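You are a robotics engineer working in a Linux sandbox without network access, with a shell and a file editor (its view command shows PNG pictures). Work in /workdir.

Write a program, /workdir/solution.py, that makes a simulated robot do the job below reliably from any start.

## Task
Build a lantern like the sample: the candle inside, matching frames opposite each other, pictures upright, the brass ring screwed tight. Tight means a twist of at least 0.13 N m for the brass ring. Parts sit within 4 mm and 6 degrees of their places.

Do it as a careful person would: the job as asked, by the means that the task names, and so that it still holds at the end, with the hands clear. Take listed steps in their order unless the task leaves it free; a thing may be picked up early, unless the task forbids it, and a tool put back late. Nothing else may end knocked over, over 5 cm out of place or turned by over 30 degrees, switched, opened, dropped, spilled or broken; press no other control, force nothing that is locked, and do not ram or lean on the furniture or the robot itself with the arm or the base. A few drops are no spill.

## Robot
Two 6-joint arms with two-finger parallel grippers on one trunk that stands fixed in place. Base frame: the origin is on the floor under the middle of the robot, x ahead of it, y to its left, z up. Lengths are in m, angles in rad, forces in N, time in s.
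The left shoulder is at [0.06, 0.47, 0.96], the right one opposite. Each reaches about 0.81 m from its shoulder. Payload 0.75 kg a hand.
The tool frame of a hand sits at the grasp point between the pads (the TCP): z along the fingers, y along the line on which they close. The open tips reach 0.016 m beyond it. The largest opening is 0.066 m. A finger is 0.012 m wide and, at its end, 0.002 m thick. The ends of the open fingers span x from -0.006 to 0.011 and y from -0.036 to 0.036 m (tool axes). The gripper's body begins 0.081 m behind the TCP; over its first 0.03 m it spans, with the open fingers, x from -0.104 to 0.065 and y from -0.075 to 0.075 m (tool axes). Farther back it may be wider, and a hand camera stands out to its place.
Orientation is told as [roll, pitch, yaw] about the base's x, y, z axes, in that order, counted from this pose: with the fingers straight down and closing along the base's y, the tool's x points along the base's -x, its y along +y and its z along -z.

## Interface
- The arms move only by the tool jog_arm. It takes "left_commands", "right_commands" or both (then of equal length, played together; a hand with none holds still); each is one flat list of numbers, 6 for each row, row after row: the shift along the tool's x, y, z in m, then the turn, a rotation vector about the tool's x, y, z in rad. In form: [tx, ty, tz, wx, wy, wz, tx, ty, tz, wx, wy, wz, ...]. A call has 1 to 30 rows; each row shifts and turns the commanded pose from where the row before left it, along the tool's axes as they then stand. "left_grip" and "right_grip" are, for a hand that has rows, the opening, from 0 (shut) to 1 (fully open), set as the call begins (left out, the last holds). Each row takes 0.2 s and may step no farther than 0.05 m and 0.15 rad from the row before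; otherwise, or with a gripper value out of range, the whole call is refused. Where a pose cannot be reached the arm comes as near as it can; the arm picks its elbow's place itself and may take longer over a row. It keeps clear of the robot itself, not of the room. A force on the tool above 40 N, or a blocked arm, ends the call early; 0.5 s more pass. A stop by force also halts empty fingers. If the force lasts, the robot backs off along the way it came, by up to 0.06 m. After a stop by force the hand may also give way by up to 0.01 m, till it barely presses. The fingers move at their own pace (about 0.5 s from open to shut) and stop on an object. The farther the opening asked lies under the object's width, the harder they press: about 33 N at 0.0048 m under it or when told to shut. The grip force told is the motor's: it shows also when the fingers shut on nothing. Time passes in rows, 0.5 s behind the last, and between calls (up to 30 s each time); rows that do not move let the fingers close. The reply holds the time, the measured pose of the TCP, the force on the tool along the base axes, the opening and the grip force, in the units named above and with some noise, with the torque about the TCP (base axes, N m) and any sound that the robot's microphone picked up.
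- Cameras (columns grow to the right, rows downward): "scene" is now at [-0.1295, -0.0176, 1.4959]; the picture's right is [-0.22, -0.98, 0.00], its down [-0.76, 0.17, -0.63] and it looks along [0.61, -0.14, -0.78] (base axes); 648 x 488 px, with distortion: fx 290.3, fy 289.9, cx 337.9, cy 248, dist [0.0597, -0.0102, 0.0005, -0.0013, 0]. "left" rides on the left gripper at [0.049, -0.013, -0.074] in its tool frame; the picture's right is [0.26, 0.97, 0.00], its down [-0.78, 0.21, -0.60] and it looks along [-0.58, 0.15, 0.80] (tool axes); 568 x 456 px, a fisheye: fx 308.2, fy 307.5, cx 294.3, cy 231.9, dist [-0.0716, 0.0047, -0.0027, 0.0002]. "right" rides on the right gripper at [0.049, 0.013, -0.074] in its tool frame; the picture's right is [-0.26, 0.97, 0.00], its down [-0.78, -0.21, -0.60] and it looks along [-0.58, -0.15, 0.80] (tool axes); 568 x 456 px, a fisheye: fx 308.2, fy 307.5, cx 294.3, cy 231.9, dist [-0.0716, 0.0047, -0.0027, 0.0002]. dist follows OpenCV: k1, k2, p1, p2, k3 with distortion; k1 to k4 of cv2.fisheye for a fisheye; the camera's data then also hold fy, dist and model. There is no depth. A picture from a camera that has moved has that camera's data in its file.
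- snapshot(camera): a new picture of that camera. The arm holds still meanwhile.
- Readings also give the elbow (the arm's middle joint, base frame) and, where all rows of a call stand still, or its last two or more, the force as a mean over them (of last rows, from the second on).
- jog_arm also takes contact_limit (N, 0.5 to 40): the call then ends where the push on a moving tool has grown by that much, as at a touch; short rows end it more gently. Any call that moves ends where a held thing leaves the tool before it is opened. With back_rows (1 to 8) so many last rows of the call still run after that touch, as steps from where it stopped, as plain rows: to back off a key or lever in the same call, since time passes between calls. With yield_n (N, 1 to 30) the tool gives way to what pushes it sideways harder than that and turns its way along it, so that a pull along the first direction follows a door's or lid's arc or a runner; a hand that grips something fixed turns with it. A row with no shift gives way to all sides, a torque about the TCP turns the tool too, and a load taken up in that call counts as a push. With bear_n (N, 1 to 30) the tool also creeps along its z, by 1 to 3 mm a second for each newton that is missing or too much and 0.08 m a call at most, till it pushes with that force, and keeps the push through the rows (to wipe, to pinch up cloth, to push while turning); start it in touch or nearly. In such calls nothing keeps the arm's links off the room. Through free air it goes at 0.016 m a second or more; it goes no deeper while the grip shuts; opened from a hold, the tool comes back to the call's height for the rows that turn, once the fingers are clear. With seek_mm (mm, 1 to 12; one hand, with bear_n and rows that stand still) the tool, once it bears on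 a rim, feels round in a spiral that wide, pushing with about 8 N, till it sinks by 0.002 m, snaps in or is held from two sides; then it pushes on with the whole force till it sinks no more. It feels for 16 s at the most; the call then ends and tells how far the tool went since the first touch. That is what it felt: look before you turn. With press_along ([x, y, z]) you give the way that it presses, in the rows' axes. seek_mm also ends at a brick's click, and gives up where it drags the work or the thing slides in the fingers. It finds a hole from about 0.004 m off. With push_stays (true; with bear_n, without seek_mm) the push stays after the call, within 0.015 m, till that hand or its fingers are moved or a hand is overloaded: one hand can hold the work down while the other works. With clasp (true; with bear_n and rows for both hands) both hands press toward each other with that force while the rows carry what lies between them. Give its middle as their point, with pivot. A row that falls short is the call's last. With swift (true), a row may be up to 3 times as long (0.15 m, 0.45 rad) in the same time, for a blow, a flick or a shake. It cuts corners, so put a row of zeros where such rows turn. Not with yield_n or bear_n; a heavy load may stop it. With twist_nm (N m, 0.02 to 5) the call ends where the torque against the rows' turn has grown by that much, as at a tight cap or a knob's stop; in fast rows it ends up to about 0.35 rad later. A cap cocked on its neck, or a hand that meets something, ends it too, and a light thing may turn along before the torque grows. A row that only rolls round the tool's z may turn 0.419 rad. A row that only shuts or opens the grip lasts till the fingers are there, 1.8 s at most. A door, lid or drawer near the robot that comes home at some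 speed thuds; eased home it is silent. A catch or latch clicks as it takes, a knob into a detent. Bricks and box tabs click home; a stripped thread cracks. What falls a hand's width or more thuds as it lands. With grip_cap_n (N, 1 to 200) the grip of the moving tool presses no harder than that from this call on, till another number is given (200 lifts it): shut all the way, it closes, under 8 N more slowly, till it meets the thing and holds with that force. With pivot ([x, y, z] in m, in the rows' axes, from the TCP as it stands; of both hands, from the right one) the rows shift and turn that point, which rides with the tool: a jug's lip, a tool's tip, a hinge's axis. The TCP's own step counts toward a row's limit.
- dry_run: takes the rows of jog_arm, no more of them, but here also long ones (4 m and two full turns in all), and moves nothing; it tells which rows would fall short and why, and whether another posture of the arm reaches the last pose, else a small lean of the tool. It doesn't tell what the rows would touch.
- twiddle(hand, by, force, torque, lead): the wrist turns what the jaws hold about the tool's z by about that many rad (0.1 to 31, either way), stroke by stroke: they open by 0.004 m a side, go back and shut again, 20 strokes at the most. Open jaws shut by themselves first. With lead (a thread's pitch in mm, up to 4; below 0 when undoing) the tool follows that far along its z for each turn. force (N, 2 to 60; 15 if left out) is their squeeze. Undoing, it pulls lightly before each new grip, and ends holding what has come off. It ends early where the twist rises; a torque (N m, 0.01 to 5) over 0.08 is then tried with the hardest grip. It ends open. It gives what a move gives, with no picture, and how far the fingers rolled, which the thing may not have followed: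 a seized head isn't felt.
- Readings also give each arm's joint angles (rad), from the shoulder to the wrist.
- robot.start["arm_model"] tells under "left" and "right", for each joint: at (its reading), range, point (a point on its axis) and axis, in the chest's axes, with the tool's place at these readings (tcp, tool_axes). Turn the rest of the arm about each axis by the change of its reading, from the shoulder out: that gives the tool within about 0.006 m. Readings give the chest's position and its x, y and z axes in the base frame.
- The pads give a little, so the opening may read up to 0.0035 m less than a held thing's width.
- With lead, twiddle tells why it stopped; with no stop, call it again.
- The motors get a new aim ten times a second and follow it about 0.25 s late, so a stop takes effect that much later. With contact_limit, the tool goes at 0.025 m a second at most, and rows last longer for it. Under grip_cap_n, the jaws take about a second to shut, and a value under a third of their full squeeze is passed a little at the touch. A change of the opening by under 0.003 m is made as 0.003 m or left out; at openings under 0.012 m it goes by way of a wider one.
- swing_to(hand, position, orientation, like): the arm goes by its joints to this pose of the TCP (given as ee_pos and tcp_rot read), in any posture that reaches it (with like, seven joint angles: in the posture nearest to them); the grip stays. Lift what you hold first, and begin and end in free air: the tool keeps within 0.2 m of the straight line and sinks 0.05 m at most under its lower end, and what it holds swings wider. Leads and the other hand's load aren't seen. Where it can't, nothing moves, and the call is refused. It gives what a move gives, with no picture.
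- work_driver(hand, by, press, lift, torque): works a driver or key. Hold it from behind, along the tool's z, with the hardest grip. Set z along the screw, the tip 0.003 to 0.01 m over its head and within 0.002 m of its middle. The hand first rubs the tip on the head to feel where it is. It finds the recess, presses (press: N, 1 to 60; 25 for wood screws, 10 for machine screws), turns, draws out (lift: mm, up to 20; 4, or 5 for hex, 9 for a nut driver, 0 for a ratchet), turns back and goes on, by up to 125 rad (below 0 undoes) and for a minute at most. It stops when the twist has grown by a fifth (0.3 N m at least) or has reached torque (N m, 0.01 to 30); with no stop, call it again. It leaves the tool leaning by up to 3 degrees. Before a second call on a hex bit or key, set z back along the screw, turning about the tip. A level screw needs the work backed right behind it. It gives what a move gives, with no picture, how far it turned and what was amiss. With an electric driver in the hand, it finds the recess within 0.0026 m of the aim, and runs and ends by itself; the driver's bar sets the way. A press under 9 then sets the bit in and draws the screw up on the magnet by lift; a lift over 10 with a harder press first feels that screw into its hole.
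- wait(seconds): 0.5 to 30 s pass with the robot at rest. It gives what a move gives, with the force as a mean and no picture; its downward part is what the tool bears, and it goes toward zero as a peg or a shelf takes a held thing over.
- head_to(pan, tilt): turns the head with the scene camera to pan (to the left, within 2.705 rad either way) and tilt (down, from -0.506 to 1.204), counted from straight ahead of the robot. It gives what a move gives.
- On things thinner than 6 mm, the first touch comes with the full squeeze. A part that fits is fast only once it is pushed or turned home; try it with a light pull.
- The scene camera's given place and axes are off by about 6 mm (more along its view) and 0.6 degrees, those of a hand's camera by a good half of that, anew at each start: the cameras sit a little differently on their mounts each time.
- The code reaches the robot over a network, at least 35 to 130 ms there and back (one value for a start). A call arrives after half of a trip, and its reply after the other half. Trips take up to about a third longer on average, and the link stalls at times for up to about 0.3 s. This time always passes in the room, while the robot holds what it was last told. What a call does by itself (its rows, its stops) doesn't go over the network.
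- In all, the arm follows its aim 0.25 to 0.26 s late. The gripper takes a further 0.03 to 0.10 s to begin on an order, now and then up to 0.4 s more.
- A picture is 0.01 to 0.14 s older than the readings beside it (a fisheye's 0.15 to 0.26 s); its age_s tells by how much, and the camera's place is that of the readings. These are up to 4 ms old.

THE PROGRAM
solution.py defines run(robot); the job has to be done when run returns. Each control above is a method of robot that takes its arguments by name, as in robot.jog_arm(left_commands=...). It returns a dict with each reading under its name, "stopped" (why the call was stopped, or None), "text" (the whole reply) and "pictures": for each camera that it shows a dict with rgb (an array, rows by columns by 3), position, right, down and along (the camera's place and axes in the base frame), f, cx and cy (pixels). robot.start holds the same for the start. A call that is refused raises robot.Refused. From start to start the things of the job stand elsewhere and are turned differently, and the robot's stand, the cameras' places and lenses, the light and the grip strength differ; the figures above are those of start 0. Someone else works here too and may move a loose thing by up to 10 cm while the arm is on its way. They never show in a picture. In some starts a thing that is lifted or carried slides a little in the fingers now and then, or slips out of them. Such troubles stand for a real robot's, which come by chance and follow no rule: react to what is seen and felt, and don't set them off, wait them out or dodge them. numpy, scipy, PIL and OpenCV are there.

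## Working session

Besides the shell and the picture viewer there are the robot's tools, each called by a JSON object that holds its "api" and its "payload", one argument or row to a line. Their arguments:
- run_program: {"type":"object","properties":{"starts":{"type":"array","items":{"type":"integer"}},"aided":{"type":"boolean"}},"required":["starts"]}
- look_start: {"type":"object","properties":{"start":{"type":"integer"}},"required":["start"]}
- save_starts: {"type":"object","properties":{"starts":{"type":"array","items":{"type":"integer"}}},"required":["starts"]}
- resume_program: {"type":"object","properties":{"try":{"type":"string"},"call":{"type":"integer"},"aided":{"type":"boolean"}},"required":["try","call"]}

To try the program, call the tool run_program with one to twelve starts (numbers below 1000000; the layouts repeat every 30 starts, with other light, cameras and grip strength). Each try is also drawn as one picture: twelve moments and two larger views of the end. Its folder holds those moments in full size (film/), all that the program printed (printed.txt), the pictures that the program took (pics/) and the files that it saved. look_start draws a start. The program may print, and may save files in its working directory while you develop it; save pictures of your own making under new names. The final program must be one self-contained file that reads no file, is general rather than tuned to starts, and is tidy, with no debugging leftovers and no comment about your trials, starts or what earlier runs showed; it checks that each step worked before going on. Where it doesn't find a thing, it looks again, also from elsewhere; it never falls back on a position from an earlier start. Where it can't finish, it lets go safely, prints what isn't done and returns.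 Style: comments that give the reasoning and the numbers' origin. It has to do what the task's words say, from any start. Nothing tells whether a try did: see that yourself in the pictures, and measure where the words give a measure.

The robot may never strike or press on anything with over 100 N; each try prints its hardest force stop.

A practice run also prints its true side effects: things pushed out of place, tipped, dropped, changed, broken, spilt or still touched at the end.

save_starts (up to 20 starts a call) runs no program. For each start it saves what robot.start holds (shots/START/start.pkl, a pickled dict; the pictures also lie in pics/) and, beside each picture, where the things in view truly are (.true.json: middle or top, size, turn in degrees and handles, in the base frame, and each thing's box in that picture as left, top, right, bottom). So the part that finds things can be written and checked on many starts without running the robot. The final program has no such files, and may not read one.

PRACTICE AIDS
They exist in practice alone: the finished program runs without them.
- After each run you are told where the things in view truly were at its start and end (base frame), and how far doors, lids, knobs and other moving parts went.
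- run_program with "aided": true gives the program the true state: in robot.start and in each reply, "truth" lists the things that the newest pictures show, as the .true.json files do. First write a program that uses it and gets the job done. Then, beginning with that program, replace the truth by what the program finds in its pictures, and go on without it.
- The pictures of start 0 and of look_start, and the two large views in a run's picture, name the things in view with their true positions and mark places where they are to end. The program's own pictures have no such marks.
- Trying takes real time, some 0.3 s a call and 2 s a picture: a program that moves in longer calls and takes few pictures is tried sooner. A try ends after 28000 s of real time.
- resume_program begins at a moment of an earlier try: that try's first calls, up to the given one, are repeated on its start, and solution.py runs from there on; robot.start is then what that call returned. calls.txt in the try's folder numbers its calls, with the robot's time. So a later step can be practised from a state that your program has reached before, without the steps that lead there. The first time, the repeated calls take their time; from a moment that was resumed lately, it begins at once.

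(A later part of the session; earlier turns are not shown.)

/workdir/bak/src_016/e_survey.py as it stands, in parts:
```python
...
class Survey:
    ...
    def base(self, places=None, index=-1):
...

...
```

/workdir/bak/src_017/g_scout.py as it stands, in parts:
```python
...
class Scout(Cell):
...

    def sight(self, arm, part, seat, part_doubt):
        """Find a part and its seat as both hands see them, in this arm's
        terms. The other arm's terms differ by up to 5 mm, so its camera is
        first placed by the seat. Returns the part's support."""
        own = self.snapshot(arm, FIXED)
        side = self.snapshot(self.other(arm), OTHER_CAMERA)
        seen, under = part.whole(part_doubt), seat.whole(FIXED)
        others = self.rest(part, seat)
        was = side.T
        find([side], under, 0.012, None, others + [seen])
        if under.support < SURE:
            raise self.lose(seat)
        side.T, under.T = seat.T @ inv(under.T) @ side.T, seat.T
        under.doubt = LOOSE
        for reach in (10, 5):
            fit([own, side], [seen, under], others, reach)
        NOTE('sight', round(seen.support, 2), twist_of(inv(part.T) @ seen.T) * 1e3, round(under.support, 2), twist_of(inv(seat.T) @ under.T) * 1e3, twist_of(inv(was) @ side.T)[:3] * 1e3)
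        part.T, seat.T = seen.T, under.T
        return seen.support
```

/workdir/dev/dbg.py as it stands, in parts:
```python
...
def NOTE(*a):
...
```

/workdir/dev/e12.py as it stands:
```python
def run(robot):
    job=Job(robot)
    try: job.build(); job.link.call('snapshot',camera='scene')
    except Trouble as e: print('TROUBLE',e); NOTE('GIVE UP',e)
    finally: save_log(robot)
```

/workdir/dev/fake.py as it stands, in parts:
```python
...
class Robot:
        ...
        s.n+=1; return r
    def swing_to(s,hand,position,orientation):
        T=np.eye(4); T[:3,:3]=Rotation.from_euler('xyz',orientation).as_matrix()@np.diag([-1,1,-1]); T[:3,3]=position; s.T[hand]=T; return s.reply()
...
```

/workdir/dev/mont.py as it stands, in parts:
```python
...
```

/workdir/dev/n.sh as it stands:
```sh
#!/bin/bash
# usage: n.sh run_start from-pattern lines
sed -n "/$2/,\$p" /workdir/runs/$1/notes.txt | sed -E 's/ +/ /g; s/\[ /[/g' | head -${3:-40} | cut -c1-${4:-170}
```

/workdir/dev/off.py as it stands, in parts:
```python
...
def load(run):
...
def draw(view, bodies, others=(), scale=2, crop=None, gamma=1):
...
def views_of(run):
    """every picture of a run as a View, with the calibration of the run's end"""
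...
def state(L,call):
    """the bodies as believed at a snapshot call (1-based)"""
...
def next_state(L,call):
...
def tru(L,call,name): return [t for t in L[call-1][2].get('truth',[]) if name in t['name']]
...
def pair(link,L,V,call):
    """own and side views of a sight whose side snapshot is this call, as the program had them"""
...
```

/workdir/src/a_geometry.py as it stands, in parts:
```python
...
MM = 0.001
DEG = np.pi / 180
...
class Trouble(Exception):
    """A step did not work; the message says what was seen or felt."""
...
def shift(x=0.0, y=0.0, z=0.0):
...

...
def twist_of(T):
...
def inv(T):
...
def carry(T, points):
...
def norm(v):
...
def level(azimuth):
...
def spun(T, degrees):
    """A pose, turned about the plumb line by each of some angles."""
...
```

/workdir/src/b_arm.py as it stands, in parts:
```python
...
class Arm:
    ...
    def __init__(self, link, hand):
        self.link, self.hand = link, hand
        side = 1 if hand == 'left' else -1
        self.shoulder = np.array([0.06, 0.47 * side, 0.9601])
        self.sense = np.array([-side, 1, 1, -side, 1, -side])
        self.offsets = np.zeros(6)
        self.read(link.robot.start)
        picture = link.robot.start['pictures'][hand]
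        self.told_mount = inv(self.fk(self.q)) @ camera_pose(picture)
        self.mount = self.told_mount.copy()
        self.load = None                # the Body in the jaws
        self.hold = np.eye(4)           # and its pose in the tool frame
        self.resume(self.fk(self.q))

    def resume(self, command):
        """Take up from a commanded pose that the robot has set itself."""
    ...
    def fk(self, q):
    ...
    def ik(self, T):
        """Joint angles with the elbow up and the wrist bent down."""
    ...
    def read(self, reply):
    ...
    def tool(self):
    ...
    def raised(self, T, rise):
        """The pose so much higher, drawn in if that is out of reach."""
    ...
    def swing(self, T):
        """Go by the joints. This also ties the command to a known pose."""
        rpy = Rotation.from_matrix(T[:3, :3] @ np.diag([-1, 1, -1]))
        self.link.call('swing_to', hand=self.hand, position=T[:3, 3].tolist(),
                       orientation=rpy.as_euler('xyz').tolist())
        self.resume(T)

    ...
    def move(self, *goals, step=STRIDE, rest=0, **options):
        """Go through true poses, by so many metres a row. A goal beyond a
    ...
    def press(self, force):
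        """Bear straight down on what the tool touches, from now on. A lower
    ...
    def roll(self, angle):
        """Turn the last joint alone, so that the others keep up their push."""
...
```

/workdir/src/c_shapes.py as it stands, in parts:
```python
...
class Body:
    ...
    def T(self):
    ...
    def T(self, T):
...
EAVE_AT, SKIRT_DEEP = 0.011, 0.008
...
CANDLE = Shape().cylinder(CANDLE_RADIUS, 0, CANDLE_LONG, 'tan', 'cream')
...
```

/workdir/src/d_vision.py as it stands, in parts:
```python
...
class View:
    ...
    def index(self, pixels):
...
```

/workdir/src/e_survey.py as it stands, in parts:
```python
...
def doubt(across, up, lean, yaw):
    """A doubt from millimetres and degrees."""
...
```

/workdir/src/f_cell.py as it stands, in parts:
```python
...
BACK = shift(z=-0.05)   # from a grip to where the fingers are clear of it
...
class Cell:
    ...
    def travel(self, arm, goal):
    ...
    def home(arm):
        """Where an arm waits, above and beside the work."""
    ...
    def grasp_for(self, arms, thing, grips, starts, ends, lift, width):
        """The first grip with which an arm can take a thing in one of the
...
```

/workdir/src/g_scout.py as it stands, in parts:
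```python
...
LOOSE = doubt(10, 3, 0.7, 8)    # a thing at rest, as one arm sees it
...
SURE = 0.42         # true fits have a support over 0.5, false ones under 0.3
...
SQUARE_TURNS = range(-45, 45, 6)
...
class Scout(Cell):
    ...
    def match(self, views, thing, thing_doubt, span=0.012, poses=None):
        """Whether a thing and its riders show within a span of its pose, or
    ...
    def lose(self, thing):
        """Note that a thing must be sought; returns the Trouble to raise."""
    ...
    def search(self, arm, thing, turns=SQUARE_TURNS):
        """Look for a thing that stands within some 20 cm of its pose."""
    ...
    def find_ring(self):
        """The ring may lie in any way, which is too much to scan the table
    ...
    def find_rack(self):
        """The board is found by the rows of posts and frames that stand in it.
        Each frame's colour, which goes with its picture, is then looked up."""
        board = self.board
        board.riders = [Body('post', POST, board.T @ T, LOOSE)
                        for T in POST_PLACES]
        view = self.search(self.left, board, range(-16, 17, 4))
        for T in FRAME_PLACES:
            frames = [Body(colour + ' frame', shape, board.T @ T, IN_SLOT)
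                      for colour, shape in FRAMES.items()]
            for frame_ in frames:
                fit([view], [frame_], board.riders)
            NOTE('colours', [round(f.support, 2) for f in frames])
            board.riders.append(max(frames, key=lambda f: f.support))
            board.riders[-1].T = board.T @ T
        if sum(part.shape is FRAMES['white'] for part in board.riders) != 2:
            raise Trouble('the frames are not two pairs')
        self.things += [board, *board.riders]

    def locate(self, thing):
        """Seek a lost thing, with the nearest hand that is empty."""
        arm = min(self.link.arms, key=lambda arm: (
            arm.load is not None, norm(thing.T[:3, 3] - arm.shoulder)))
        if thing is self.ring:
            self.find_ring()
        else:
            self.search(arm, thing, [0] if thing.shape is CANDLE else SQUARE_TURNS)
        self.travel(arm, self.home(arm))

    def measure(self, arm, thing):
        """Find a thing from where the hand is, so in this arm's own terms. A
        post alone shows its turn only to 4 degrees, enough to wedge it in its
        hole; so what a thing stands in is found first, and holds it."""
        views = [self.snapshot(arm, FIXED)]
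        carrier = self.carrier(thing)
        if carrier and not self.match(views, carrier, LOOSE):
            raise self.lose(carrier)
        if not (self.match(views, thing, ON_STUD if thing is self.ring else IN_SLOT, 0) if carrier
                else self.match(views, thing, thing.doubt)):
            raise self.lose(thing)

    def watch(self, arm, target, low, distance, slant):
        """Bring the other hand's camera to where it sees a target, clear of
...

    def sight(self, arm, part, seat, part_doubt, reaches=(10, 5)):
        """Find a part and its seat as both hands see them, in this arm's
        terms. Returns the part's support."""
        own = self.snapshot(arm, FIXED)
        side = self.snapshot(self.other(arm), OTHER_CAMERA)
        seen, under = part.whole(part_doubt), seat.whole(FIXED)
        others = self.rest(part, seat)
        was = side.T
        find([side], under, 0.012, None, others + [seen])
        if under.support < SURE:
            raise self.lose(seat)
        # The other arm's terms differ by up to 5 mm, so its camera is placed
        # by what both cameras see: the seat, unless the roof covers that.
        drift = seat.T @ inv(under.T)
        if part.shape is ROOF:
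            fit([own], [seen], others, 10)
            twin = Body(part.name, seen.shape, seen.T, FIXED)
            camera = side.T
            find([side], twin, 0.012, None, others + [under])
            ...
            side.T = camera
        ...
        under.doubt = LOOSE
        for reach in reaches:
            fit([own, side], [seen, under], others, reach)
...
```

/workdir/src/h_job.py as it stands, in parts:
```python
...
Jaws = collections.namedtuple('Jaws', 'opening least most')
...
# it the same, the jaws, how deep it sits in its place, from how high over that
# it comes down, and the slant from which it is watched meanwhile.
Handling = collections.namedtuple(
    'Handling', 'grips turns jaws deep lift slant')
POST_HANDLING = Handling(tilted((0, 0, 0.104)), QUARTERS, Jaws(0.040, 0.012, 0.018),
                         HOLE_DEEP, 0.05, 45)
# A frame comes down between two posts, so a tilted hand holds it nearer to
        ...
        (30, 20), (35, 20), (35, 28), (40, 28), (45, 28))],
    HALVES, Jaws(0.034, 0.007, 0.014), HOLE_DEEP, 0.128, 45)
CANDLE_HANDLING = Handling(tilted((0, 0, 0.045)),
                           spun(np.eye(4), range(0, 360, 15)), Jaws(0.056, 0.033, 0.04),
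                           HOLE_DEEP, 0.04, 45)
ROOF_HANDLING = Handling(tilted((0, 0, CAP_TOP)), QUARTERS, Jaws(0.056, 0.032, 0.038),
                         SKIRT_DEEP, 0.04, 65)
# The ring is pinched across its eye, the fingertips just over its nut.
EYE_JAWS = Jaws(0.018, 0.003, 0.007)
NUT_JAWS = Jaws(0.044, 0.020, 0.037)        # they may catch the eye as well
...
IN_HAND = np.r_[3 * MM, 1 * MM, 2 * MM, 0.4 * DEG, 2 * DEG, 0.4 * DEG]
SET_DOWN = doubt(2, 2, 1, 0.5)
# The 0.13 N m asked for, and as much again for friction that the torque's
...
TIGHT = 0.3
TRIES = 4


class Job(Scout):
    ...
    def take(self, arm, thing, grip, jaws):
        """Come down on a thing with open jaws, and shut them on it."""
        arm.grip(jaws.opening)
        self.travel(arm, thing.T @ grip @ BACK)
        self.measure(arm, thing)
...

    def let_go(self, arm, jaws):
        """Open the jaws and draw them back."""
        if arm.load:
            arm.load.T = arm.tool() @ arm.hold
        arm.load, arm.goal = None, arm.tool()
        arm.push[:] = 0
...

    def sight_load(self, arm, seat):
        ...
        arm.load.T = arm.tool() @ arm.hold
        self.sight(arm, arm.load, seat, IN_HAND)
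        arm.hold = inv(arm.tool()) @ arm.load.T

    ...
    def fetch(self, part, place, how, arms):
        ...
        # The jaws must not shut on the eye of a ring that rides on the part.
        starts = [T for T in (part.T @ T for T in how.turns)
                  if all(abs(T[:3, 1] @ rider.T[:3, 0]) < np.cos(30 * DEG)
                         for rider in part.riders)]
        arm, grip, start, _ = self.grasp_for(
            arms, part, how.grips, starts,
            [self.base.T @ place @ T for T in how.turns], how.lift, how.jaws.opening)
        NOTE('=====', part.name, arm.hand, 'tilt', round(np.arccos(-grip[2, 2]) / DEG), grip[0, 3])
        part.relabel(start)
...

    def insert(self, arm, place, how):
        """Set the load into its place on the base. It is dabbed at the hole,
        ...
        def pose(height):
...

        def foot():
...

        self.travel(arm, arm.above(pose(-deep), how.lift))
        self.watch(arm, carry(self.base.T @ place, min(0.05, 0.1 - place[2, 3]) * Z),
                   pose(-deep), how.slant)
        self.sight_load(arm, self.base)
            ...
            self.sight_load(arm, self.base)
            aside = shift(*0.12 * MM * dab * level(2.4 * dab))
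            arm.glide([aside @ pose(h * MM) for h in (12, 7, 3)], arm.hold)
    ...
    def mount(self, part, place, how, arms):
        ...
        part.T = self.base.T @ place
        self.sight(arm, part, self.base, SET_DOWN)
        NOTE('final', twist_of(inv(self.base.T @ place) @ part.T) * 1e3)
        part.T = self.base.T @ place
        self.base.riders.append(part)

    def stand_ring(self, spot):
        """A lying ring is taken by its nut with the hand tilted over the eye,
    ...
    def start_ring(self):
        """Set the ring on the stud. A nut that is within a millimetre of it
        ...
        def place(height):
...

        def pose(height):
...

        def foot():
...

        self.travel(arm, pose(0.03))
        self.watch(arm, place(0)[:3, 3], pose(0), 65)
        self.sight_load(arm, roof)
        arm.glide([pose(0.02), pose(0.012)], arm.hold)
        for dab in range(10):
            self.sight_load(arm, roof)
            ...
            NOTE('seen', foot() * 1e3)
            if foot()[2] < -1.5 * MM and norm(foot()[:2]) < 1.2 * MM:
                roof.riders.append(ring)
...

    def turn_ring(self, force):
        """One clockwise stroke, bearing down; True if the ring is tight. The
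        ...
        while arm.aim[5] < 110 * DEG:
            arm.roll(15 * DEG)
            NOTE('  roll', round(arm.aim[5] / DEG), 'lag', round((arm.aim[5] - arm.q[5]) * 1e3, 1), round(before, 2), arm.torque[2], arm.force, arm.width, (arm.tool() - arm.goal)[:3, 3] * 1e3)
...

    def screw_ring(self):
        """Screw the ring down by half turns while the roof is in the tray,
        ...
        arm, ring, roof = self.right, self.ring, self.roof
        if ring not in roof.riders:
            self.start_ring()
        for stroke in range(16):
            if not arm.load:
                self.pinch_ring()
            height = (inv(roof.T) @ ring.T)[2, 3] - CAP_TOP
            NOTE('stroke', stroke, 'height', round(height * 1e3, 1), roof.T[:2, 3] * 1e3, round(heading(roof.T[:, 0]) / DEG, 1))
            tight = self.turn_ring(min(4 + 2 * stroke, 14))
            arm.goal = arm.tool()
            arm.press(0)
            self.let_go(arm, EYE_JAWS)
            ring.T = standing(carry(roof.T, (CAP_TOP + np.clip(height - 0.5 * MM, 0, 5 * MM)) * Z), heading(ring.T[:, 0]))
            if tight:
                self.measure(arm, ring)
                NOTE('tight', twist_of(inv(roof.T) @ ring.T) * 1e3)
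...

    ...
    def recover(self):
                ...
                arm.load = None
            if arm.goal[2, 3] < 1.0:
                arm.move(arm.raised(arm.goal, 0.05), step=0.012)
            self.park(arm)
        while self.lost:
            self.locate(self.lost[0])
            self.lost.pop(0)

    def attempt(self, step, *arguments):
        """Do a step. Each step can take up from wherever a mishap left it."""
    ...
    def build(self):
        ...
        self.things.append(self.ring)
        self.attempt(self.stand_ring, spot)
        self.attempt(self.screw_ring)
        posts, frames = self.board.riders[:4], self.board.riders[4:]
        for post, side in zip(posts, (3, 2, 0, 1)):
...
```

```bash
cd /workdir; python3 - <<'E'
def sub(f,a,b):
    s=open(f).read(); assert s.count(a)==1,(f,a,s.count(a)); open(f,'w').write(s.replace(a,b))
g='src/g_scout.py'; h='src/h_job.py'
sub(g,", part_doubt, reaches=(10, 5)):",", part_doubt):")
sub(g,"for reach in reaches:","for reach in (10, 5):")
s=open(g).read(); i=s.index('    def locate('); j=s.index('    def measure(')
s=s[:i]+'''    def locate(self, thing):
        """Seek a lost thing: first in what it stood in, then round about."""
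        # The right hand alone reaches the tray; else an empty one sees more.
        in_tray = thing.T[1, 3] < -0.15
        arm = self.right if in_tray else min(self.link.arms, key=lambda arm: (
            arm.load is not None, norm(thing.T[:3, 3] - arm.shoulder)))
        carrier = self.carrier(thing)
        if carrier and not self.match(
                [self.search(arm, carrier)], thing, thing.doubt, 0.004,
                spun(thing.T, range(0, 180, 10)) if thing is self.ring else None):
            carrier.riders.remove(thing)
        if self.carrier(thing):
            pass
        elif thing is self.ring:
            self.find_ring()
        else:
            self.search(arm, thing, [0] if thing.shape is CANDLE else SQUARE_TURNS)
        self.travel(arm, self.home(arm))

'''+s[j:]
open(g,'w').write(s)
sub(g,"            board.riders[-1].T = board.T @ T\n","            board.riders[-1].T, board.riders[-1].doubt = board.T @ T, LOOSE\n")
sub(h,"""# it comes down, and the slant from which it is watched meanwhile.
Handling = collections.namedtuple(
    'Handling', 'grips turns jaws deep lift slant')""","""# it comes down, and how it is watched meanwhile: the height over its place
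# that the other camera looks at, from what distance and slant.
Handling = collections.namedtuple(
    'Handling', 'grips turns jaws deep lift watch')
FROM_ABOVE = (0.05, 0.27, 45)""")
sub(h,"HOLE_DEEP, 0.05, 45)","HOLE_DEEP, 0.05, FROM_ABOVE)")
sub(h,"HOLE_DEEP, 0.128, 45)","HOLE_DEEP, 0.128, FROM_ABOVE)")
sub(h,"HOLE_DEEP, 0.04, 45)","HOLE_DEEP, 0.04, FROM_ABOVE)")
sub(h,"Jaws(0.056, 0.032, 0.038),\n                         SKIRT_DEEP, 0.04, 65)","Jaws(0.056, 0.032, 0.039),\n                         SKIRT_DEEP, 0.04, (0.04, 0.31, 70))")
sub(h,"Jaws(0.018, 0.003, 0.007)","Jaws(0.014, 0.003, 0.007)")
sub(h,"SET_DOWN = doubt(2, 2, 1, 0.5)","SET_DOWN = doubt(0.5, 4, 0.5, 0.5)")
sub(h,"TRIES = 4\n",'''TRIES = 5


def spiral(k):
    """The k-th of some shifts that fill a disc evenly, from its middle out."""
    return shift(*0.4 * MM * np.sqrt(k) * level(2.4 * k))
''')
sub(h,"        arm.grip(jaws.opening)\n        arm.move(arm.goal @ BACK, step=0.012)","        arm.grip(max(jaws.opening, arm.width + 8 * MM))\n        arm.move(arm.goal @ BACK, step=0.012)")
sub(h,"        arm.load.T = arm.tool() @ arm.hold\n        self.sight(arm","        self.sight(arm")
sub(h,"""        starts = [T for T in (part.T @ T for T in how.turns)
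                  if all(abs(T[:3, 1] @ rider.T[:3, 0]) < np.cos(30 * DEG)
                         for rider in part.riders)]
        arm, grip, start, _ = self.grasp_for(
            arms, part, how.grips, starts,
            [self.base.T @ place @ T for T in how.turns], how.lift, how.jaws.opening)
""","""        starts = [part.T @ T for T in how.turns]
        clear = [T for T in starts
                 if all(abs(T[:3, 1] @ rider.T[:3, 0]) < np.cos(30 * DEG)
                        for rider in part.riders)]
        plan = functools.partial(
            self.grasp_for, arms, part, how.grips, lift=how.lift,
            width=how.jaws.opening,
            ends=[self.base.T @ place @ T for T in how.turns])
        try:
            arm, grip, start, _ = plan(clear)
        except Trouble:
            arm, grip, start, _ = plan(starts)
""")
sub(h,"""        self.watch(arm, carry(self.base.T @ place, min(0.05, 0.1 - place[2, 3]) * Z),
                   pose(-deep), how.slant)""","""        self.watch(arm, carry(self.base.T @ place, how.watch[0] * Z),
                   pose(-deep), *how.watch[1:])""")
s=open(h).read(); s=s.replace("aside = shift(*0.12 * MM * dab * level(2.4 * dab))","aside = spiral(dab)"); open(h,'w').write(s)
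sub(h,"""        self.sight(arm, part, self.base, SET_DOWN)
        NOTE('final', twist_of(inv(self.base.T @ place) @ part.T) * 1e3)
""","""        if self.sight(arm, part, self.base, SET_DOWN) < SURE:
            raise self.lose(part)
        off = twist_of(inv(self.base.T @ place) @ part.T)
        NOTE('final', off * 1e3)
        if norm(off[:2]) > 4 * MM or off[2] > 3 * MM or norm(off[3:]) > 3 * DEG:
            raise Trouble(f'the {part.name} does not sit in its place')
""")
sub(h,"pose(0), 65)","pose(0), 0.27, 65)")
sub(h,"for dab in range(10):","for dab in range(14):")
sub(h,"norm(foot()[:2]) < 1.2 * MM","norm(foot()[:2]) < 5 * MM")
sub(h,"""        if ring not in roof.riders:
            self.start_ring()
""","""        if ring not in roof.riders:
            if not arm.load:
                self.stand_ring(spot)
            self.start_ring()
""")
sub(h,"def screw_ring(self):","def screw_ring(self, spot):")
sub(h,"""            tight = self.turn_ring(min(4 + 2 * stroke, 14))
            arm.goal = arm.tool()
            arm.press(0)
            self.let_go(arm, EYE_JAWS)
""","""            try:
                tight = self.turn_ring(min(4 + 2 * stroke, 14))
                arm.goal = arm.tool()
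                arm.press(0)
            finally:
                self.let_go(arm, EYE_JAWS)
""")
sub(h,"arm.roll(15 * DEG)","arm.roll(12 * DEG)")
sub(h,"""        self.attempt(self.stand_ring, spot)
        self.attempt(self.screw_ring)
""","""        self.attempt(self.screw_ring, spot)
""")
sub(h,"""            if arm.goal[2, 3] < 1.0:
                arm.move(arm.raised(arm.goal, 0.05), step=0.012)
""","""            if arm.goal[2, 3] < 1.0:
                arm.move(arm.raised(arm.goal, 0.05), step=0.012)
            if arm.stopped:
                arm.swing(arm.fk(arm.q))
""")
b='src/b_arm.py'
sub(b,"""                       orientation=rpy.as_euler('xyz').tolist())
        self.resume(T)""","""                       orientation=rpy.as_euler('xyz').tolist(),
                       like=np.insert(self.ik(T) * self.sense, 2, 0).tolist())
        self.resume(T)
        self.stopped = False""")
sub(b,"""                self.resume(self.fk(self.q))
                return False""","""                self.resume(self.fk(self.q))
                self.stopped = True
                return False""")
sub(b,"""        self.hold = np.eye(4)           # and its pose in the tool frame
""","""        self.hold = np.eye(4)           # its pose in the tool frame,
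        self.grasp = np.eye(4)          # the grip that was meant,
        self.held_width = 0.0           # and the opening that it gave
        self.stopped = False            # whether the command may be astray
""")
sub(b,"# the Body in the jaws\n","# the Body in the jaws,\n")
sub('dev/fake.py',"position,orientation):","position,orientation,like=None):")
E
dev/mk.sh dev/dbg.py dev/e12.py; timeout 560 bash -c '(python3 dev/dry.py 8 98 128 158 4 > tmp/d1.txt 2>&1 & python3 dev/dry.py 6 20 22 27 1 > tmp/d2.txt 2>&1; wait)'; cat tmp/d1.txt tmp/d2.txt
```

```text
1850 solution.py
8 calls 508 8.6 candle R 30, ring 0 104, ring 41 16, p L 10, p L 0, p L 0, p L 10, f L 10, f L 0, f L 10, f L 0, roof R 40,
98 calls 530 8.9 candle R 30, ring 0 104, ring 41 16, p L 10, p L 0, p L 0, p L 10, f L 10, f L 0, f L 10, f L 0, roof R 40,
128 calls 525 8.7 candle R 30, ring 0 104, ring 41 16, p L 10, p L 0, p L 0, p L 10, f L 10, f L 0, f L 10, f L 0, roof R 40,
158 calls 530 8.7 candle R 30, ring 0 104, ring 41 16, p L 10, p L 0, p L 0, p L 10, f L 10, f L 0, f L 10, f L 0, roof R 40,
4 calls 529 9.0 candle R 0, ring 0 98, ring 47 10, p R 15, p R 20, p L 15, p L 20, f L 30 2, f L 15, f R 35 2, f L 15, roof R 0,
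6 calls 481 7.9 candle R 25, p L 20, p L 0, p L 0, p L 10, f L 15, f L 0, f L 15, f L 0, roof R 35,
20 calls 489 8.6 candle R 0, ring 47 16, p R 35, p L 20, p L 10, p L 20, f L 25 2, f L 10, f L 40 28, f L 10, roof R 10,
22 calls 490 8.4 candle R 10, ring 47 16, p L 30, p L 10, p L 10, p L 10, f L 20, f L 0, f L 25 1, f L 0, roof R 25,
27 calls 483 8.4 candle R 10, p L 30, p L 10, p L 10, p L 10, f L 20, f L 0, f L 25 1, f L 0, roof R 25,
1 calls 520 9.0 candle R 0, ring 0 104, ring 47 16, p L 10, p L 0, p L 0, p L 0, f L 0, f L 0, f L 0, f L 0, roof R 0,
```

{"api": "run_program", "payload": {
  "starts": [31,35,38,40],
  "aided": true
}}

```text
start 31: the program ran to its end; ended at 274 s after 161 calls; force stops 0; side effects: none; picture: runs/018_start31/film.png
truly, at the start (base frame, m): lantern base middle [0.349, -0.062, 0.763], turned -103.0 degrees; square post middle [0.265, 0.117, 0.815], turned -84.0 degrees; tree frame middle [0.256, 0.21, 0.814], turned -84.0 degrees; square post middle [0.317, 0.123, 0.815], turned -84.0 degrees; tree frame middle [0.307, 0.215, 0.814], turned -84.0 degrees; square post middle [0.369, 0.129, 0.815], turned -84.0 degrees; star frame middle [0.359, 0.221, 0.814], turned -84.0 degrees; square post middle [0.421, 0.134, 0.815], turned -84.0 degrees; star frame middle [0.411, 0.227, 0.814], turned -84.0 degrees; cream candle middle [0.386, -0.216, 0.786], turned -180.0 degrees; lantern roof middle [0.335, -0.335, 0.789], turned -88.0 degrees; brass ring middle [0.299, -0.21, 0.764], turned -41.0 degrees; lantern parts tray middle [0.333, -0.295, 0.755], turned -88.0 degrees; slotted board middle [0.337, 0.183, 0.759], turned -84.0 degrees; masking tape scrap middle [0.476, -0.318, 0.751], turned 131.0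 degrees; craft spatula middle [0.676, -0.144, 0.77], turned 26.0 degrees
truly, at the end (base frame, m): lantern base middle [0.268, 0.001, 0.763], turned -91.0 degrees; square post middle [0.265, 0.117, 0.815], turned -84.0 degrees; tree frame middle [0.256, 0.21, 0.814], turned -84.0 degrees; square post middle [0.317, 0.123, 0.815], turned -84.0 degrees; tree frame middle [0.307, 0.215, 0.814], turned -84.0 degrees; square post middle [0.369, 0.129, 0.815], turned -84.0 degrees; star frame middle [0.359, 0.221, 0.814], turned -84.0 degrees; square post middle [0.421, 0.134, 0.815], turned -84.0 degrees; star frame middle [0.411, 0.227, 0.814], turned -84.0 degrees; cream candle middle [0.267, 0.001, 0.794], turned -133.0 degrees; lantern roof middle [0.335, -0.335, 0.789], turned -88.0 degrees; brass ring middle [0.337, -0.116, 0.758], turned 60.0 degrees; lantern parts tray middle [0.334, -0.295, 0.755], turned -88.0 degrees; sample lantern middle [0.389, -0.569, 0.877], turned -82.0 degrees; slotted board middle [0.337, 0.183, 0.759], turned -84.0 degrees; masking tape scrap middle [0.476, -0.318, 0.751], turned 131.0 degrees
truly, parts that move: lower left frame tab turns from 0 (shut) to 100 (open) degrees: 92 at the start, 92 to 92 on the way, 92 at the end; bottom right frame tab turns from 0 (shut) to 100 (open) degrees: -0 at the start, -0 to -0 on the way, -0 at the end; lower right frame tab turns from 0 (shut) to 100 (open) degrees: -0 at the start, -0 to -0 on the way, -0 at the end; bottom left frame tab turns from 0 (shut) to 100 (open) degrees: 92 at the start, 92 to 92 on the way, 92 at the end
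Trying again: the base is not where it was.
Trying again: the candle is not where it was.
Trying again: no hand can get at the ring.
Trying again: no hand can get at the ring.
Trying again: no hand can get at the ring.
Trying again: no hand can get at the ring.
Trying again: no hand can get at the ring.
TROUBLE no hand can get at the ring

start 35: the program ran to its end; ended at 1596 s after 1131 calls; force stops 0; side effects: none; picture: runs/018_start35/film.png
truly, at the start (base frame, m): lantern base middle [0.353, 0.012, 0.763], turned 176.0 degrees; square post middle [0.268, 0.183, 0.815], turned -92.0 degrees; tree frame middle [0.271, 0.276, 0.814], turned -92.0 degrees; square post middle [0.32, 0.182, 0.815], turned -92.0 degrees; tree frame middle [0.323, 0.274, 0.814], turned -92.0 degrees; square post middle [0.372, 0.18, 0.815], turned -92.0 degrees; star frame middle [0.375, 0.273, 0.814], turned -92.0 degrees; square post middle [0.424, 0.179, 0.815], turned -92.0 degrees; star frame middle [0.427, 0.272, 0.814], turned -92.0 degrees; cream candle middle [0.359, -0.142, 0.786], turned -88.0 degrees; lantern roof middle [0.324, -0.269, 0.789], turned -88.0 degrees; brass ring middle [0.263, -0.134, 0.764], turned 58.0 degrees; slotted board middle [0.348, 0.239, 0.759], turned -92.0 degrees; masking tape scrap middle [0.493, 0.271, 0.752], turned -155.0 degrees; lantern parts tray middle [0.322, -0.229, 0.755], turned -88.0 degrees; masking tape strip middle [0.582, 0.413, 0.762], its own corners [[0.518, 0.442, 0.75], [0.645, 0.432, 0.751], [0.645, 0.432, 0.774], [0.518, 0.442, 0.773]], 17% lying open
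truly, at the end (base frame, m): lantern base middle [0.282, 0.053, 0.763], turned 178.0 degrees; square post middle [0.33, 0.002, 0.822], turned -92.0 degrees; tree frame middle [0.28, 0.004, 0.821], turned -2.0 degrees; square post middle [0.231, 0.005, 0.822], turned -92.0 degrees; tree frame middle [0.284, 0.103, 0.821], turned -2.0 degrees; square post middle [0.333, 0.102, 0.822], turned 178.0 degrees; star frame middle [0.332, 0.052, 0.821], turned -92.0 degrees; square post middle [0.234, 0.105, 0.822], turned 178.0 degrees; star frame middle [0.232, 0.055, 0.821], turned -92.0 degrees; cream candle middle [0.282, 0.054, 0.794], turned -60.0 degrees; lantern roof middle [0.281, 0.055, 0.905], turned -2.0 degrees; brass ring middle [0.281, 0.055, 0.954], turned 66.0 degrees; sample lantern middle [0.305, -0.486, 0.877], turned -78.0 degrees; slotted board middle [0.348, 0.239, 0.759], turned -92.0 degrees; lantern parts tray middle [0.319, -0.228, 0.755], turned -88.0 degrees; masking tape scrap middle [0.476, -0.268, 0.751], turned 131.0 degrees
truly, parts that move: bottom left frame tab turns from 0 (shut) to 100 (open) degrees: 92 at the start, 92 to 92 on the way, 92 at the end; bottom right frame tab turns from 0 (shut) to 100 (open) degrees: -0 at the start, -0 to -0 on the way, -0 at the end; lower right frame tab turns from 0 (shut) to 100 (open) degrees: -0 at the start, -0 to -0 on the way, -0 at the end
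Trying again: the white frame does not go in.
Trying again: the white frame does not go in.
Trying again: the green frame does not go in.
Trying again: the left arm finds no free way.
Trying again: the green frame does not sit in its place.
Trying again: the left arm finds no free way.

start 38: the program ran to its end; ended at 1093 s after 736 calls; force stops 0; side effects: lantern pane0 is still touched; picture: runs/018_start38/film.png
truly, at the start (base frame, m): lantern base middle [0.524, 0.002, 0.763], turned -135.0 degrees; square post middle [0.416, 0.222, 0.815], turned -97.0 degrees; tree frame middle [0.428, 0.314, 0.814], turned -97.0 degrees; square post middle [0.468, 0.215, 0.815], turned -97.0 degrees; tree frame middle [0.48, 0.307, 0.814], turned -97.0 degrees; square post middle [0.52, 0.208, 0.815], turned -97.0 degrees; star frame middle [0.531, 0.301, 0.814], turned -97.0 degrees; square post middle [0.571, 0.202, 0.815], turned -97.0 degrees; star frame middle [0.583, 0.294, 0.814], turned -97.0 degrees; cream candle middle [0.522, -0.183, 0.786], turned -84.0 degrees; lantern roof middle [0.496, -0.311, 0.789], turned -84.0 degrees; brass ring middle [0.451, -0.185, 0.764], turned -16.0 degrees; slotted board middle [0.501, 0.269, 0.759], turned -97.0 degrees; lantern parts tray middle [0.492, -0.272, 0.755], turned -84.0 degrees; masking tape scrap middle [0.643, 0.271, 0.752], turned -155.0 degrees; masking tape scrap middle [0.626, -0.268, 0.751], turned 131.0 degrees
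truly, at the end (base frame, m): lantern base middle [0.435, 0.102, 0.763], turned -89.0 degrees; square post middle [0.486, 0.053, 0.822], turned -89.0 degrees; tree frame middle [0.435, 0.05, 0.842], turned 2.0 degrees; square post middle [0.386, 0.051, 0.822], turned -180.0 degrees; tree frame middle [0.435, 0.152, 0.821], turned 1.0 degrees; square post middle [0.485, 0.152, 0.822], turned -89.0 degrees; star frame middle [0.485, 0.103, 0.821], turned -89.0 degrees; square post middle [0.385, 0.151, 0.822], turned -89.0 degrees; star frame middle [0.583, 0.294, 0.814], turned -97.0 degrees; cream candle middle [0.436, 0.101, 0.794], turned -53.0 degrees; lantern roof middle [0.511, -0.316, 0.789], turned -86.0 degrees; brass ring middle [0.511, -0.316, 0.838], turned 168.0 degrees; slotted board middle [0.501, 0.269, 0.759], turned -97.0 degrees; masking tape scrap middle [0.643, 0.271, 0.752], turned -155.0 degrees; lantern parts tray middle [0.492, -0.276, 0.755], turned -84.0 degrees; sample lantern middle [0.524, -0.516, 0.877], turned -97.0 degrees
truly, parts that move: bottom right frame tab turns from 0 (shut) to 100 (open) degrees: -0 at the start, -0 to -0 on the way, -0 at the end; lower right frame tab turns from 0 (shut) to 100 (open) degrees: -0 at the start, -0 to -0 on the way, -0 at the end; bottom left frame tab turns from 0 (shut) to 100 (open) degrees: 92 at the start, 92 to 92 on the way, 92 at the end; lower left frame tab turns from 0 (shut) to 100 (open) degrees: 92 at the start, 92 to 92 on the way, 92 at the end
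Trying again: the white frame does not sit in its place.
Trying again: the left arm finds no free way.
Trying again: the left arm finds no free way.
Trying again: the white frame does not sit in its place.
Trying again: the left arm finds no free way.
TROUBLE the left arm finds no free way

start 40: the program ran to its end; ended at 1068 s after 738 calls; force stops 0; side effects: none; picture: runs/018_start40/film.png
truly, at the start (base frame, m): lantern base middle [0.491, -0.02, 0.763], turned -84.0 degrees; square post middle [0.386, 0.142, 0.815], turned -78.0 degrees; tree frame middle [0.367, 0.233, 0.814], turned -78.0 degrees; square post middle [0.436, 0.153, 0.815], turned -78.0 degrees; tree frame middle [0.417, 0.244, 0.814], turned -78.0 degrees; square post middle [0.487, 0.163, 0.815], turned -78.0 degrees; star frame middle [0.468, 0.254, 0.814], turned -78.0 degrees; square post middle [0.538, 0.174, 0.815], turned -78.0 degrees; star frame middle [0.519, 0.265, 0.814], turned -78.0 degrees; cream candle middle [0.481, -0.177, 0.786], turned -173.0 degrees; lantern roof middle [0.419, -0.298, 0.789], turned -91.0 degrees; brass ring middle [0.398, -0.168, 0.764], turned -133.0 degrees; lantern parts tray middle [0.42, -0.258, 0.755], turned -91.0 degrees; slotted board middle [0.45, 0.215, 0.759], turned -78.0 degrees; masking tape scrap middle [0.576, -0.268, 0.751], turned 131.0 degrees; sample lantern middle [0.471, -0.487, 0.877], turned -92.0 degrees
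truly, at the end (base frame, m): lantern base middle [0.368, 0.011, 0.763], turned -90.0 degrees; tree frame middle [0.368, -0.04, 0.821], turned 0.0 degrees; square post middle [0.318, -0.038, 0.822], turned -90.0 degrees; tree frame middle [0.368, 0.06, 0.821], turned 0.0 degrees; square post middle [0.418, 0.06, 0.822], turned -90.0 degrees; star frame middle [0.418, 0.011, 0.821], turned -90.0 degrees; square post middle [0.318, 0.061, 0.822], turned 179.0 degrees; star frame middle [0.318, 0.011, 0.821], turned -90.0 degrees; cream candle middle [0.368, 0.011, 0.794], turned -144.0 degrees; lantern roof middle [0.366, 0.013, 0.905], turned 0.0 degrees; brass ring middle [0.366, 0.013, 0.954], turned 76.0 degrees; sample lantern middle [0.471, -0.487, 0.877], turned -92.0 degrees; lantern parts tray middle [0.418, -0.259, 0.755], turned -91.0 degrees; slotted board middle [0.45, 0.215, 0.759], turned -78.0 degrees; masking tape scrap middle [0.576, -0.268, 0.751], turned 131.0 degrees; masking tape scrap middle [0.593, 0.271, 0.752], turned -155.0 degrees
truly, parts that move: lower right frame tab turns from 0 (shut) to 100 (open) degrees: -0 at the start, -0 to -0 on the way, -0 at the end; bottom right frame tab turns from 0 (shut) to 100 (open) degrees: -0 at the start, -0 to -0 on the way, -0 at the end; bottom left frame tab turns from 0 (shut) to 100 (open) degrees: 92 at the start, 92 to 92 on the way, 92 at the end; lower left frame tab turns from 0 (shut) to 100 (open) degrees: 92 at the start, 92 to 92 on the way, 92 at the end; upper left frame tab turns from 0 (shut) to 100 (open) degrees: -0 at the start, -0 to -0 on the way, -0 at the end
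Trying again: the roof does not sit in its place.
```

```bash
cd /workdir
dev/n.sh 018_start31 "survey worst" 200 150 | grep -v "calib\|colours" | tail -n +3 | head -50
```

```text
[49] survey worst 3.7607731040770136
[52] match roof 0.87 [342.17 -331.24 755.68]
[55] match sample 0.89 [400.12 -565.49 896.72]
[58] match candle 0.52 [321.71 -102.6 756.69]
[62] match base 0.07 [4.38 -1.05 -0.82 -0.65 2.94 9.07]
[62] TROUBLE the base is not where it was
[67] match base 0.87 [279.83 -20.68 750.38]
[72] match base 0.81 [-1.37 1.4 -0.48 -5.3 -4.09 -0.69]
[75] take miss [-0.36 0.08 -0.1 -1.94 3.57 -0.73]
[76] width 0.0238 29.6
[78] match base 0.77 [-2.63 -0.22 -0.09 -0.52 -4.04 -25.3 ]
[83] match base 0.81 [-2.48 -0.21 0.15 -11.93 -1.07 -11.04]
[83] ===== candle right tilt 0 0.0
[87] match candle 0.02 [7.53 -8.86 0.1 -0.01 -0. -0. ]
[87] TROUBLE the candle is not where it was
[92] match candle 0.62 [389.68 -212.95 756.6 ]
[93] ===== candle right tilt 0 0.0
[97] match candle 0.59 [2.56 0.48 -5.24 -6.01 15.15 0. ]
[100] take miss [0.21 -0.52 -0.66 -0.47 -4.65 0.97]
[101] width 0.0367 30.2
[102] lifted [0.95 -0.32 -1.03] [-0.3 -0.2 -4.9]
[108] sight 0.45 [-0.16 0.13 1.71 5.31 -1.44 -0.35] 0.82 [0.2 0.36 0.02 -8.98 3.12 0.39] [-0.37 -3.46 -1.42]
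[113] sight 0.46 [-0.28 0.08 1.91 6.22 -18.86 -0.08] 0.82 [-0.25 -0.12 -0.06 1.56 -3.25 -0.85] [-1.19 -3.52 -1.59]
[116] hover [-1.1 0.32 1.33 -2.12 6.6 3.51]
[117] try 0 [-0.09 0.26 -3.68 1.27 2.33 -1.58]
[118] half [0.45 0.01 -7.4 1.01 0.4 -1.71]
[119] down [-0.24 0.39 -12.22 1.26 0.39 -1.11]
[125] sight 0.54 [-0.53 0.65 -0.23 -1.19 -10.25 1.6 ] 0.82 [-0.17 0.18 0.02 5.85 -6.55 -0.01] [-3.39 -7.02 -1.38]
[125] final [-0.55 0.38 -0.24 3.62 -2.9 1.59]
[129] match ring 0.82 [18.19 17.44 13.71 -568.32 -2171.12 1390.34]
[135] match ring 0.82 [-0.22 2.29 0.12 -36.95 220.04 -2925.9 ]
[135] ring [305.36 -205.53 762.51] 102.22092716823366
[135] ===== ring tilt 0 102
[139] match ring 0.8 [-0.8 0.38 0.73 9.58 3.57 6.94]
[142] take miss [-1.15 0.31 -0.52 -2.77 -4.89 -1.25]
[143] width 0.0231 30.5
[148] set [0.35 -0. 1.17 -0.99 -4.04 -1.82] 0.0231
[153] match ring 0.71 [1.4 -3.92 5.01 15.9 -40.3 -168.13]
[159] match ring 0.77 [1.47 -2.34 -0.3 26.81 12.36 65.81]
[159] ring [340.36 -111.38 755.16] 104.33028833545129
[159] TROUBLE no hand can get at the ring
[161] TROUBLE no hand can get at the ring
[161] TROUBLE no hand can get at the ring
[161] TROUBLE no hand can get at the ring
[161] TROUBLE no hand can get at the ring
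[161] GIVE UP no hand can get at the ring
```

```bash
cd /workdir; dev/n.sh 018_start38 "===== white" 200 170 | awk '/===== white/{n++} n>=2' | head -60
```

```text
[628] ===== white frame left tilt 10 0.0
[633] match board 0.81 [-0.04 0. -0.58 -3.87 1.78 6.8 ]
[633] match white frame 0.79 [0.02 -0.08 0.07 -0.5 -0.5 -1.17]
[636] take miss [0.5 0.17 -0.25 -3.79 2.82 -2.12]
[637] width 0.0084 32.2
[638] lifted [0.34 -0.28 -1.32] [-0.4 0. -5.9]
[644] sight 0.7 [-0.71 1.09 0.21 12.54 -2.39 8.66] 0.74 [0.16 0.35 0.52 1.59 0.21 1.37] [0.14 3.36 0.9 ]
[652] sight 0.65 [0.44 0.24 0.6 3.73 -6.01 -1.23] 0.69 [-0.22 -0.13 0.54 -0.63 1.39 0.71] [-0.11 3.95 0.21]
[655] hover [0.13 0.05 1.98 1.28 -2.33 2.69]
[656] try 0 [1. -0.2 -4.19 -0.4 -3.11 -0.12]
[657] half [0.6 -0.36 -7.61 -0.86 -2.94 -1.75]
[658] down [0.72 -0.29 -12.29 -2.03 -3.23 -1. ]
[664] sight 0.74 [-0.07 -0.03 3.56 -1.91 0.58 4.65] 0.71 [0.07 0.18 -0.06 -1.07 0.95 0.36] [1.89 8.56 1.38]
[664] final [-0.17 -0.23 3.57 -0.84 -0.37 4.29]
[664] TROUBLE the white frame does not sit in its place
[667] ===== white frame left tilt 10 0.0
[671] match white frame 0.59 [0.97 -0.51 3.84 7.09 4.48 19.69]
[674] take miss [0.02 -0.03 -1.2 4.37 -4.25 2.64]
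[675] width 0.011 33.3
[676] lifted [0.2 -0.02 -2.42] [-0.6 -0.3 -3.9]
[676] no way left [0.43 0.05 0.9 ] [-0.89 0.74 0.98 0.14 1.32 -0.94] 3:load-post -> [0.43 0.05 1. ] [-0.89 0.73 0.68 0.13 1.62 -0.87] 13:load-post
[676] ['3:load-post', '4:load-post', '13:load-post', '13:load-post', '13:load-post']
[676] ['3:load-post', '-1:load-post', '5:load-post', '42:load-post', '64:load-post', '64:load-post', '33:load-post']
[676] ['3:load-post', '-4:load-post', '5:load-post', '41:load-white frame', '79:load-white frame', '120:load-white frame', '120:load-white frame', '102:load-white frame',
[676] TROUBLE the left arm finds no free way
[677] no way left [0.43 0.05 0.94] [-0.89 0.73 0.85 0.13 1.47 -0.91] 3:load-post -> [0.3 0.34 1.08] [-0.5 -0.28 1.8 -0. 1.62 0. ] 139:load-platform
[677] ['3:load-post', '7:load-post', '44:load-post', '88:load-post', '84:load-white frame', '83:load-white frame', '89:load-post', '104:load-post', '120:load-board', '135
[677] ['3:load-post', '5:load-post', '40:load-post', '82:load-white frame', '123:load-white frame', '144:load-white frame', '145:load-post', '152:load-post', '168:load-po
[677] ['3:load-post', '4:load-post', '40:load-white frame', '78:load-white frame', '120:load-white frame', '163:load-post', '207:load-post', '209:load-post', '218:load-po
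[677] TROUBLE the left arm finds no free way
[685] sight 0.5 [2.32 -0.51 4.55 2.05 -46.43 12.03] 0.71 [0.03 -0.53 -0.67 -2.88 -0.65 2.64] [1.61 3.73 0.82]
[693] sight 0.64 [0.02 -0.04 2.64 23.71 -26.09 -3.46] 0.68 [0.17 0.05 0.67 0.78 0.12 -0.78] [4.93 4.67 -0.83]
[696] hover [-0.53 -2.84 9.4 -11.23 -4.21 -0.61]
[697] try 0 [0.19 -5.4 9.01 -18.23 -10.22 -3.22]
[702] sight 0.6 [0.65 1.45 -9.79 7.93 0.36 -2.56] 0.67 [0.23 0.42 -0.02 3. -0.98 0.62] [3.09 6.46 1.05]
[705] hover [0.18 1.23 1.57 1.19 1.71 -0.11]
[706] try 1 [-1.57 -1.84 -1.24 -2.54 -2.7 -2.74]
[707] half [-1.42 -3.24 -1.53 -5.26 -5.24 -4.5 ]
[712] sight 0.64 [2.38 1.07 -6.63 5.16 -16.03 5.22] 0.69 [0.01 -0.16 0.13 -0.55 -0.84 -0.7 ] [2.41 6.93 0.7 ]
[715] hover [-0.08 -0.28 3.12 0.61 0.04 4.88]
[716] try 2 [0.71 0.41 -4.87 1.92 -0.84 -1.79]
[717] half [0.46 0.98 -8.18 2.56 -0.34 -1.82]
[718] down [0.62 -0.99 -8.57 -2.42 -2.74 0.73]
[724] sight 0.81 [0.19 0.32 2.53 5.71 -3.75 2.23] 0.69 [-0.03 0.11 -0.48 -0.08 0.15 0.67] [3.92 10.81 1.86]
[724] final [0.18 0.21 3.01 5.78 -3.9 1.57]
[724] TROUBLE the white frame does not sit in its place
[727] ===== white frame left tilt 10 0.0
[731] match white frame 0.57 [4.29 -0.79 2.99 -1.67 5.78 19.26]
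[734] take miss [0.07 -0.68 -0.38 0.89 -4.48 -1.14]
[735] width 0.0091 32.9
[736] lifted [-0.12 -0.93 -3.14] [0.8 -0.8 -5.1]
[736] no way left [0.44 0.05 0.89] [-0.88 0.75 0.98 0.14 1.31 -0.93] 0:load-post -> [0.43 0.05 0.99] [-0.89 0.72 0.7 0.13 1.61 -0.87] 13:load-post
[736] ['0:load-post', '0:load-post', '13:load-post', '13:load-post', '13:load-post']
[736] ['0:load-post', '3:load-post', '5:load-post', '43:load-post', '65:load-green frame', '64:load-post', '33:load-post']
[736] ['0:load-post', '-1:load-post', '5:load-post', '41:load-white frame', '79:load-white frame', '120:load-white frame', '120:load-white frame', '102:load-white frame',
[736] TROUBLE the left arm finds no free way
[736] GIVE UP the left arm finds no free way
```

```bash
cd /workdir
cat > tmp/w.py <<'E'
exec(open('/workdir/dev/off.py').read())
link,L,V=views_of('018_start38')
for c in (652,664,671,685,693,702,712,724,731): print(c,[(t['centre'],t.get('tilt')) for t in tru(L,c,'tree') if t['centre'][1]<.1])
ims=[]
for c in (664,724):
    own,side=pair(link,L,V,c); B=state(L,c); 
    part=min([b for b in B if b.name=='white frame'],key=lambda b:b.T[1,3])
    for v in (own,side): ims.append(draw(v,[part],[b for b in B if b is not part],scale=2,crop=520))
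link,L,V=views_of('018_start31')
v=[v for v in V if v.call==58][0]; B=next_state(L,58); print([(t['name'],t['centre']) for t in L[57][2]['truth'] if 'base' in t['name'] or 'candle' in t['name']])
im=draw(v,[b for b in B if b.name=='candle'],scale=2,crop=520)
cv2.imwrite('/workdir/tmp/a.png',np.vstack([np.hstack(ims[:2]+[im]),np.hstack(ims[2:]+[cv2.resize(draw(v,[],scale=1),(520,520))])]))
E
python3 tmp/w.py
```

```text
652 [([0.435, 0.052, 0.851], 0)]
664 [([0.435, 0.052, 0.821], 0)]
671 [([0.435, 0.052, 0.821], 0)]
685 [([0.437, 0.049, 0.933], 2)]
693 [([0.435, 0.052, 0.832], 1)]
702 [([0.438, 0.053, 0.832], 2)]
712 [([0.436, 0.052, 0.841], 1)]
724 [([0.435, 0.052, 0.821], 0)]
731 [([0.435, 0.052, 0.821], 0)]
[('lantern base', [0.349, -0.062, 0.763]), ('cream candle', [0.386, -0.216, 0.786])]
```

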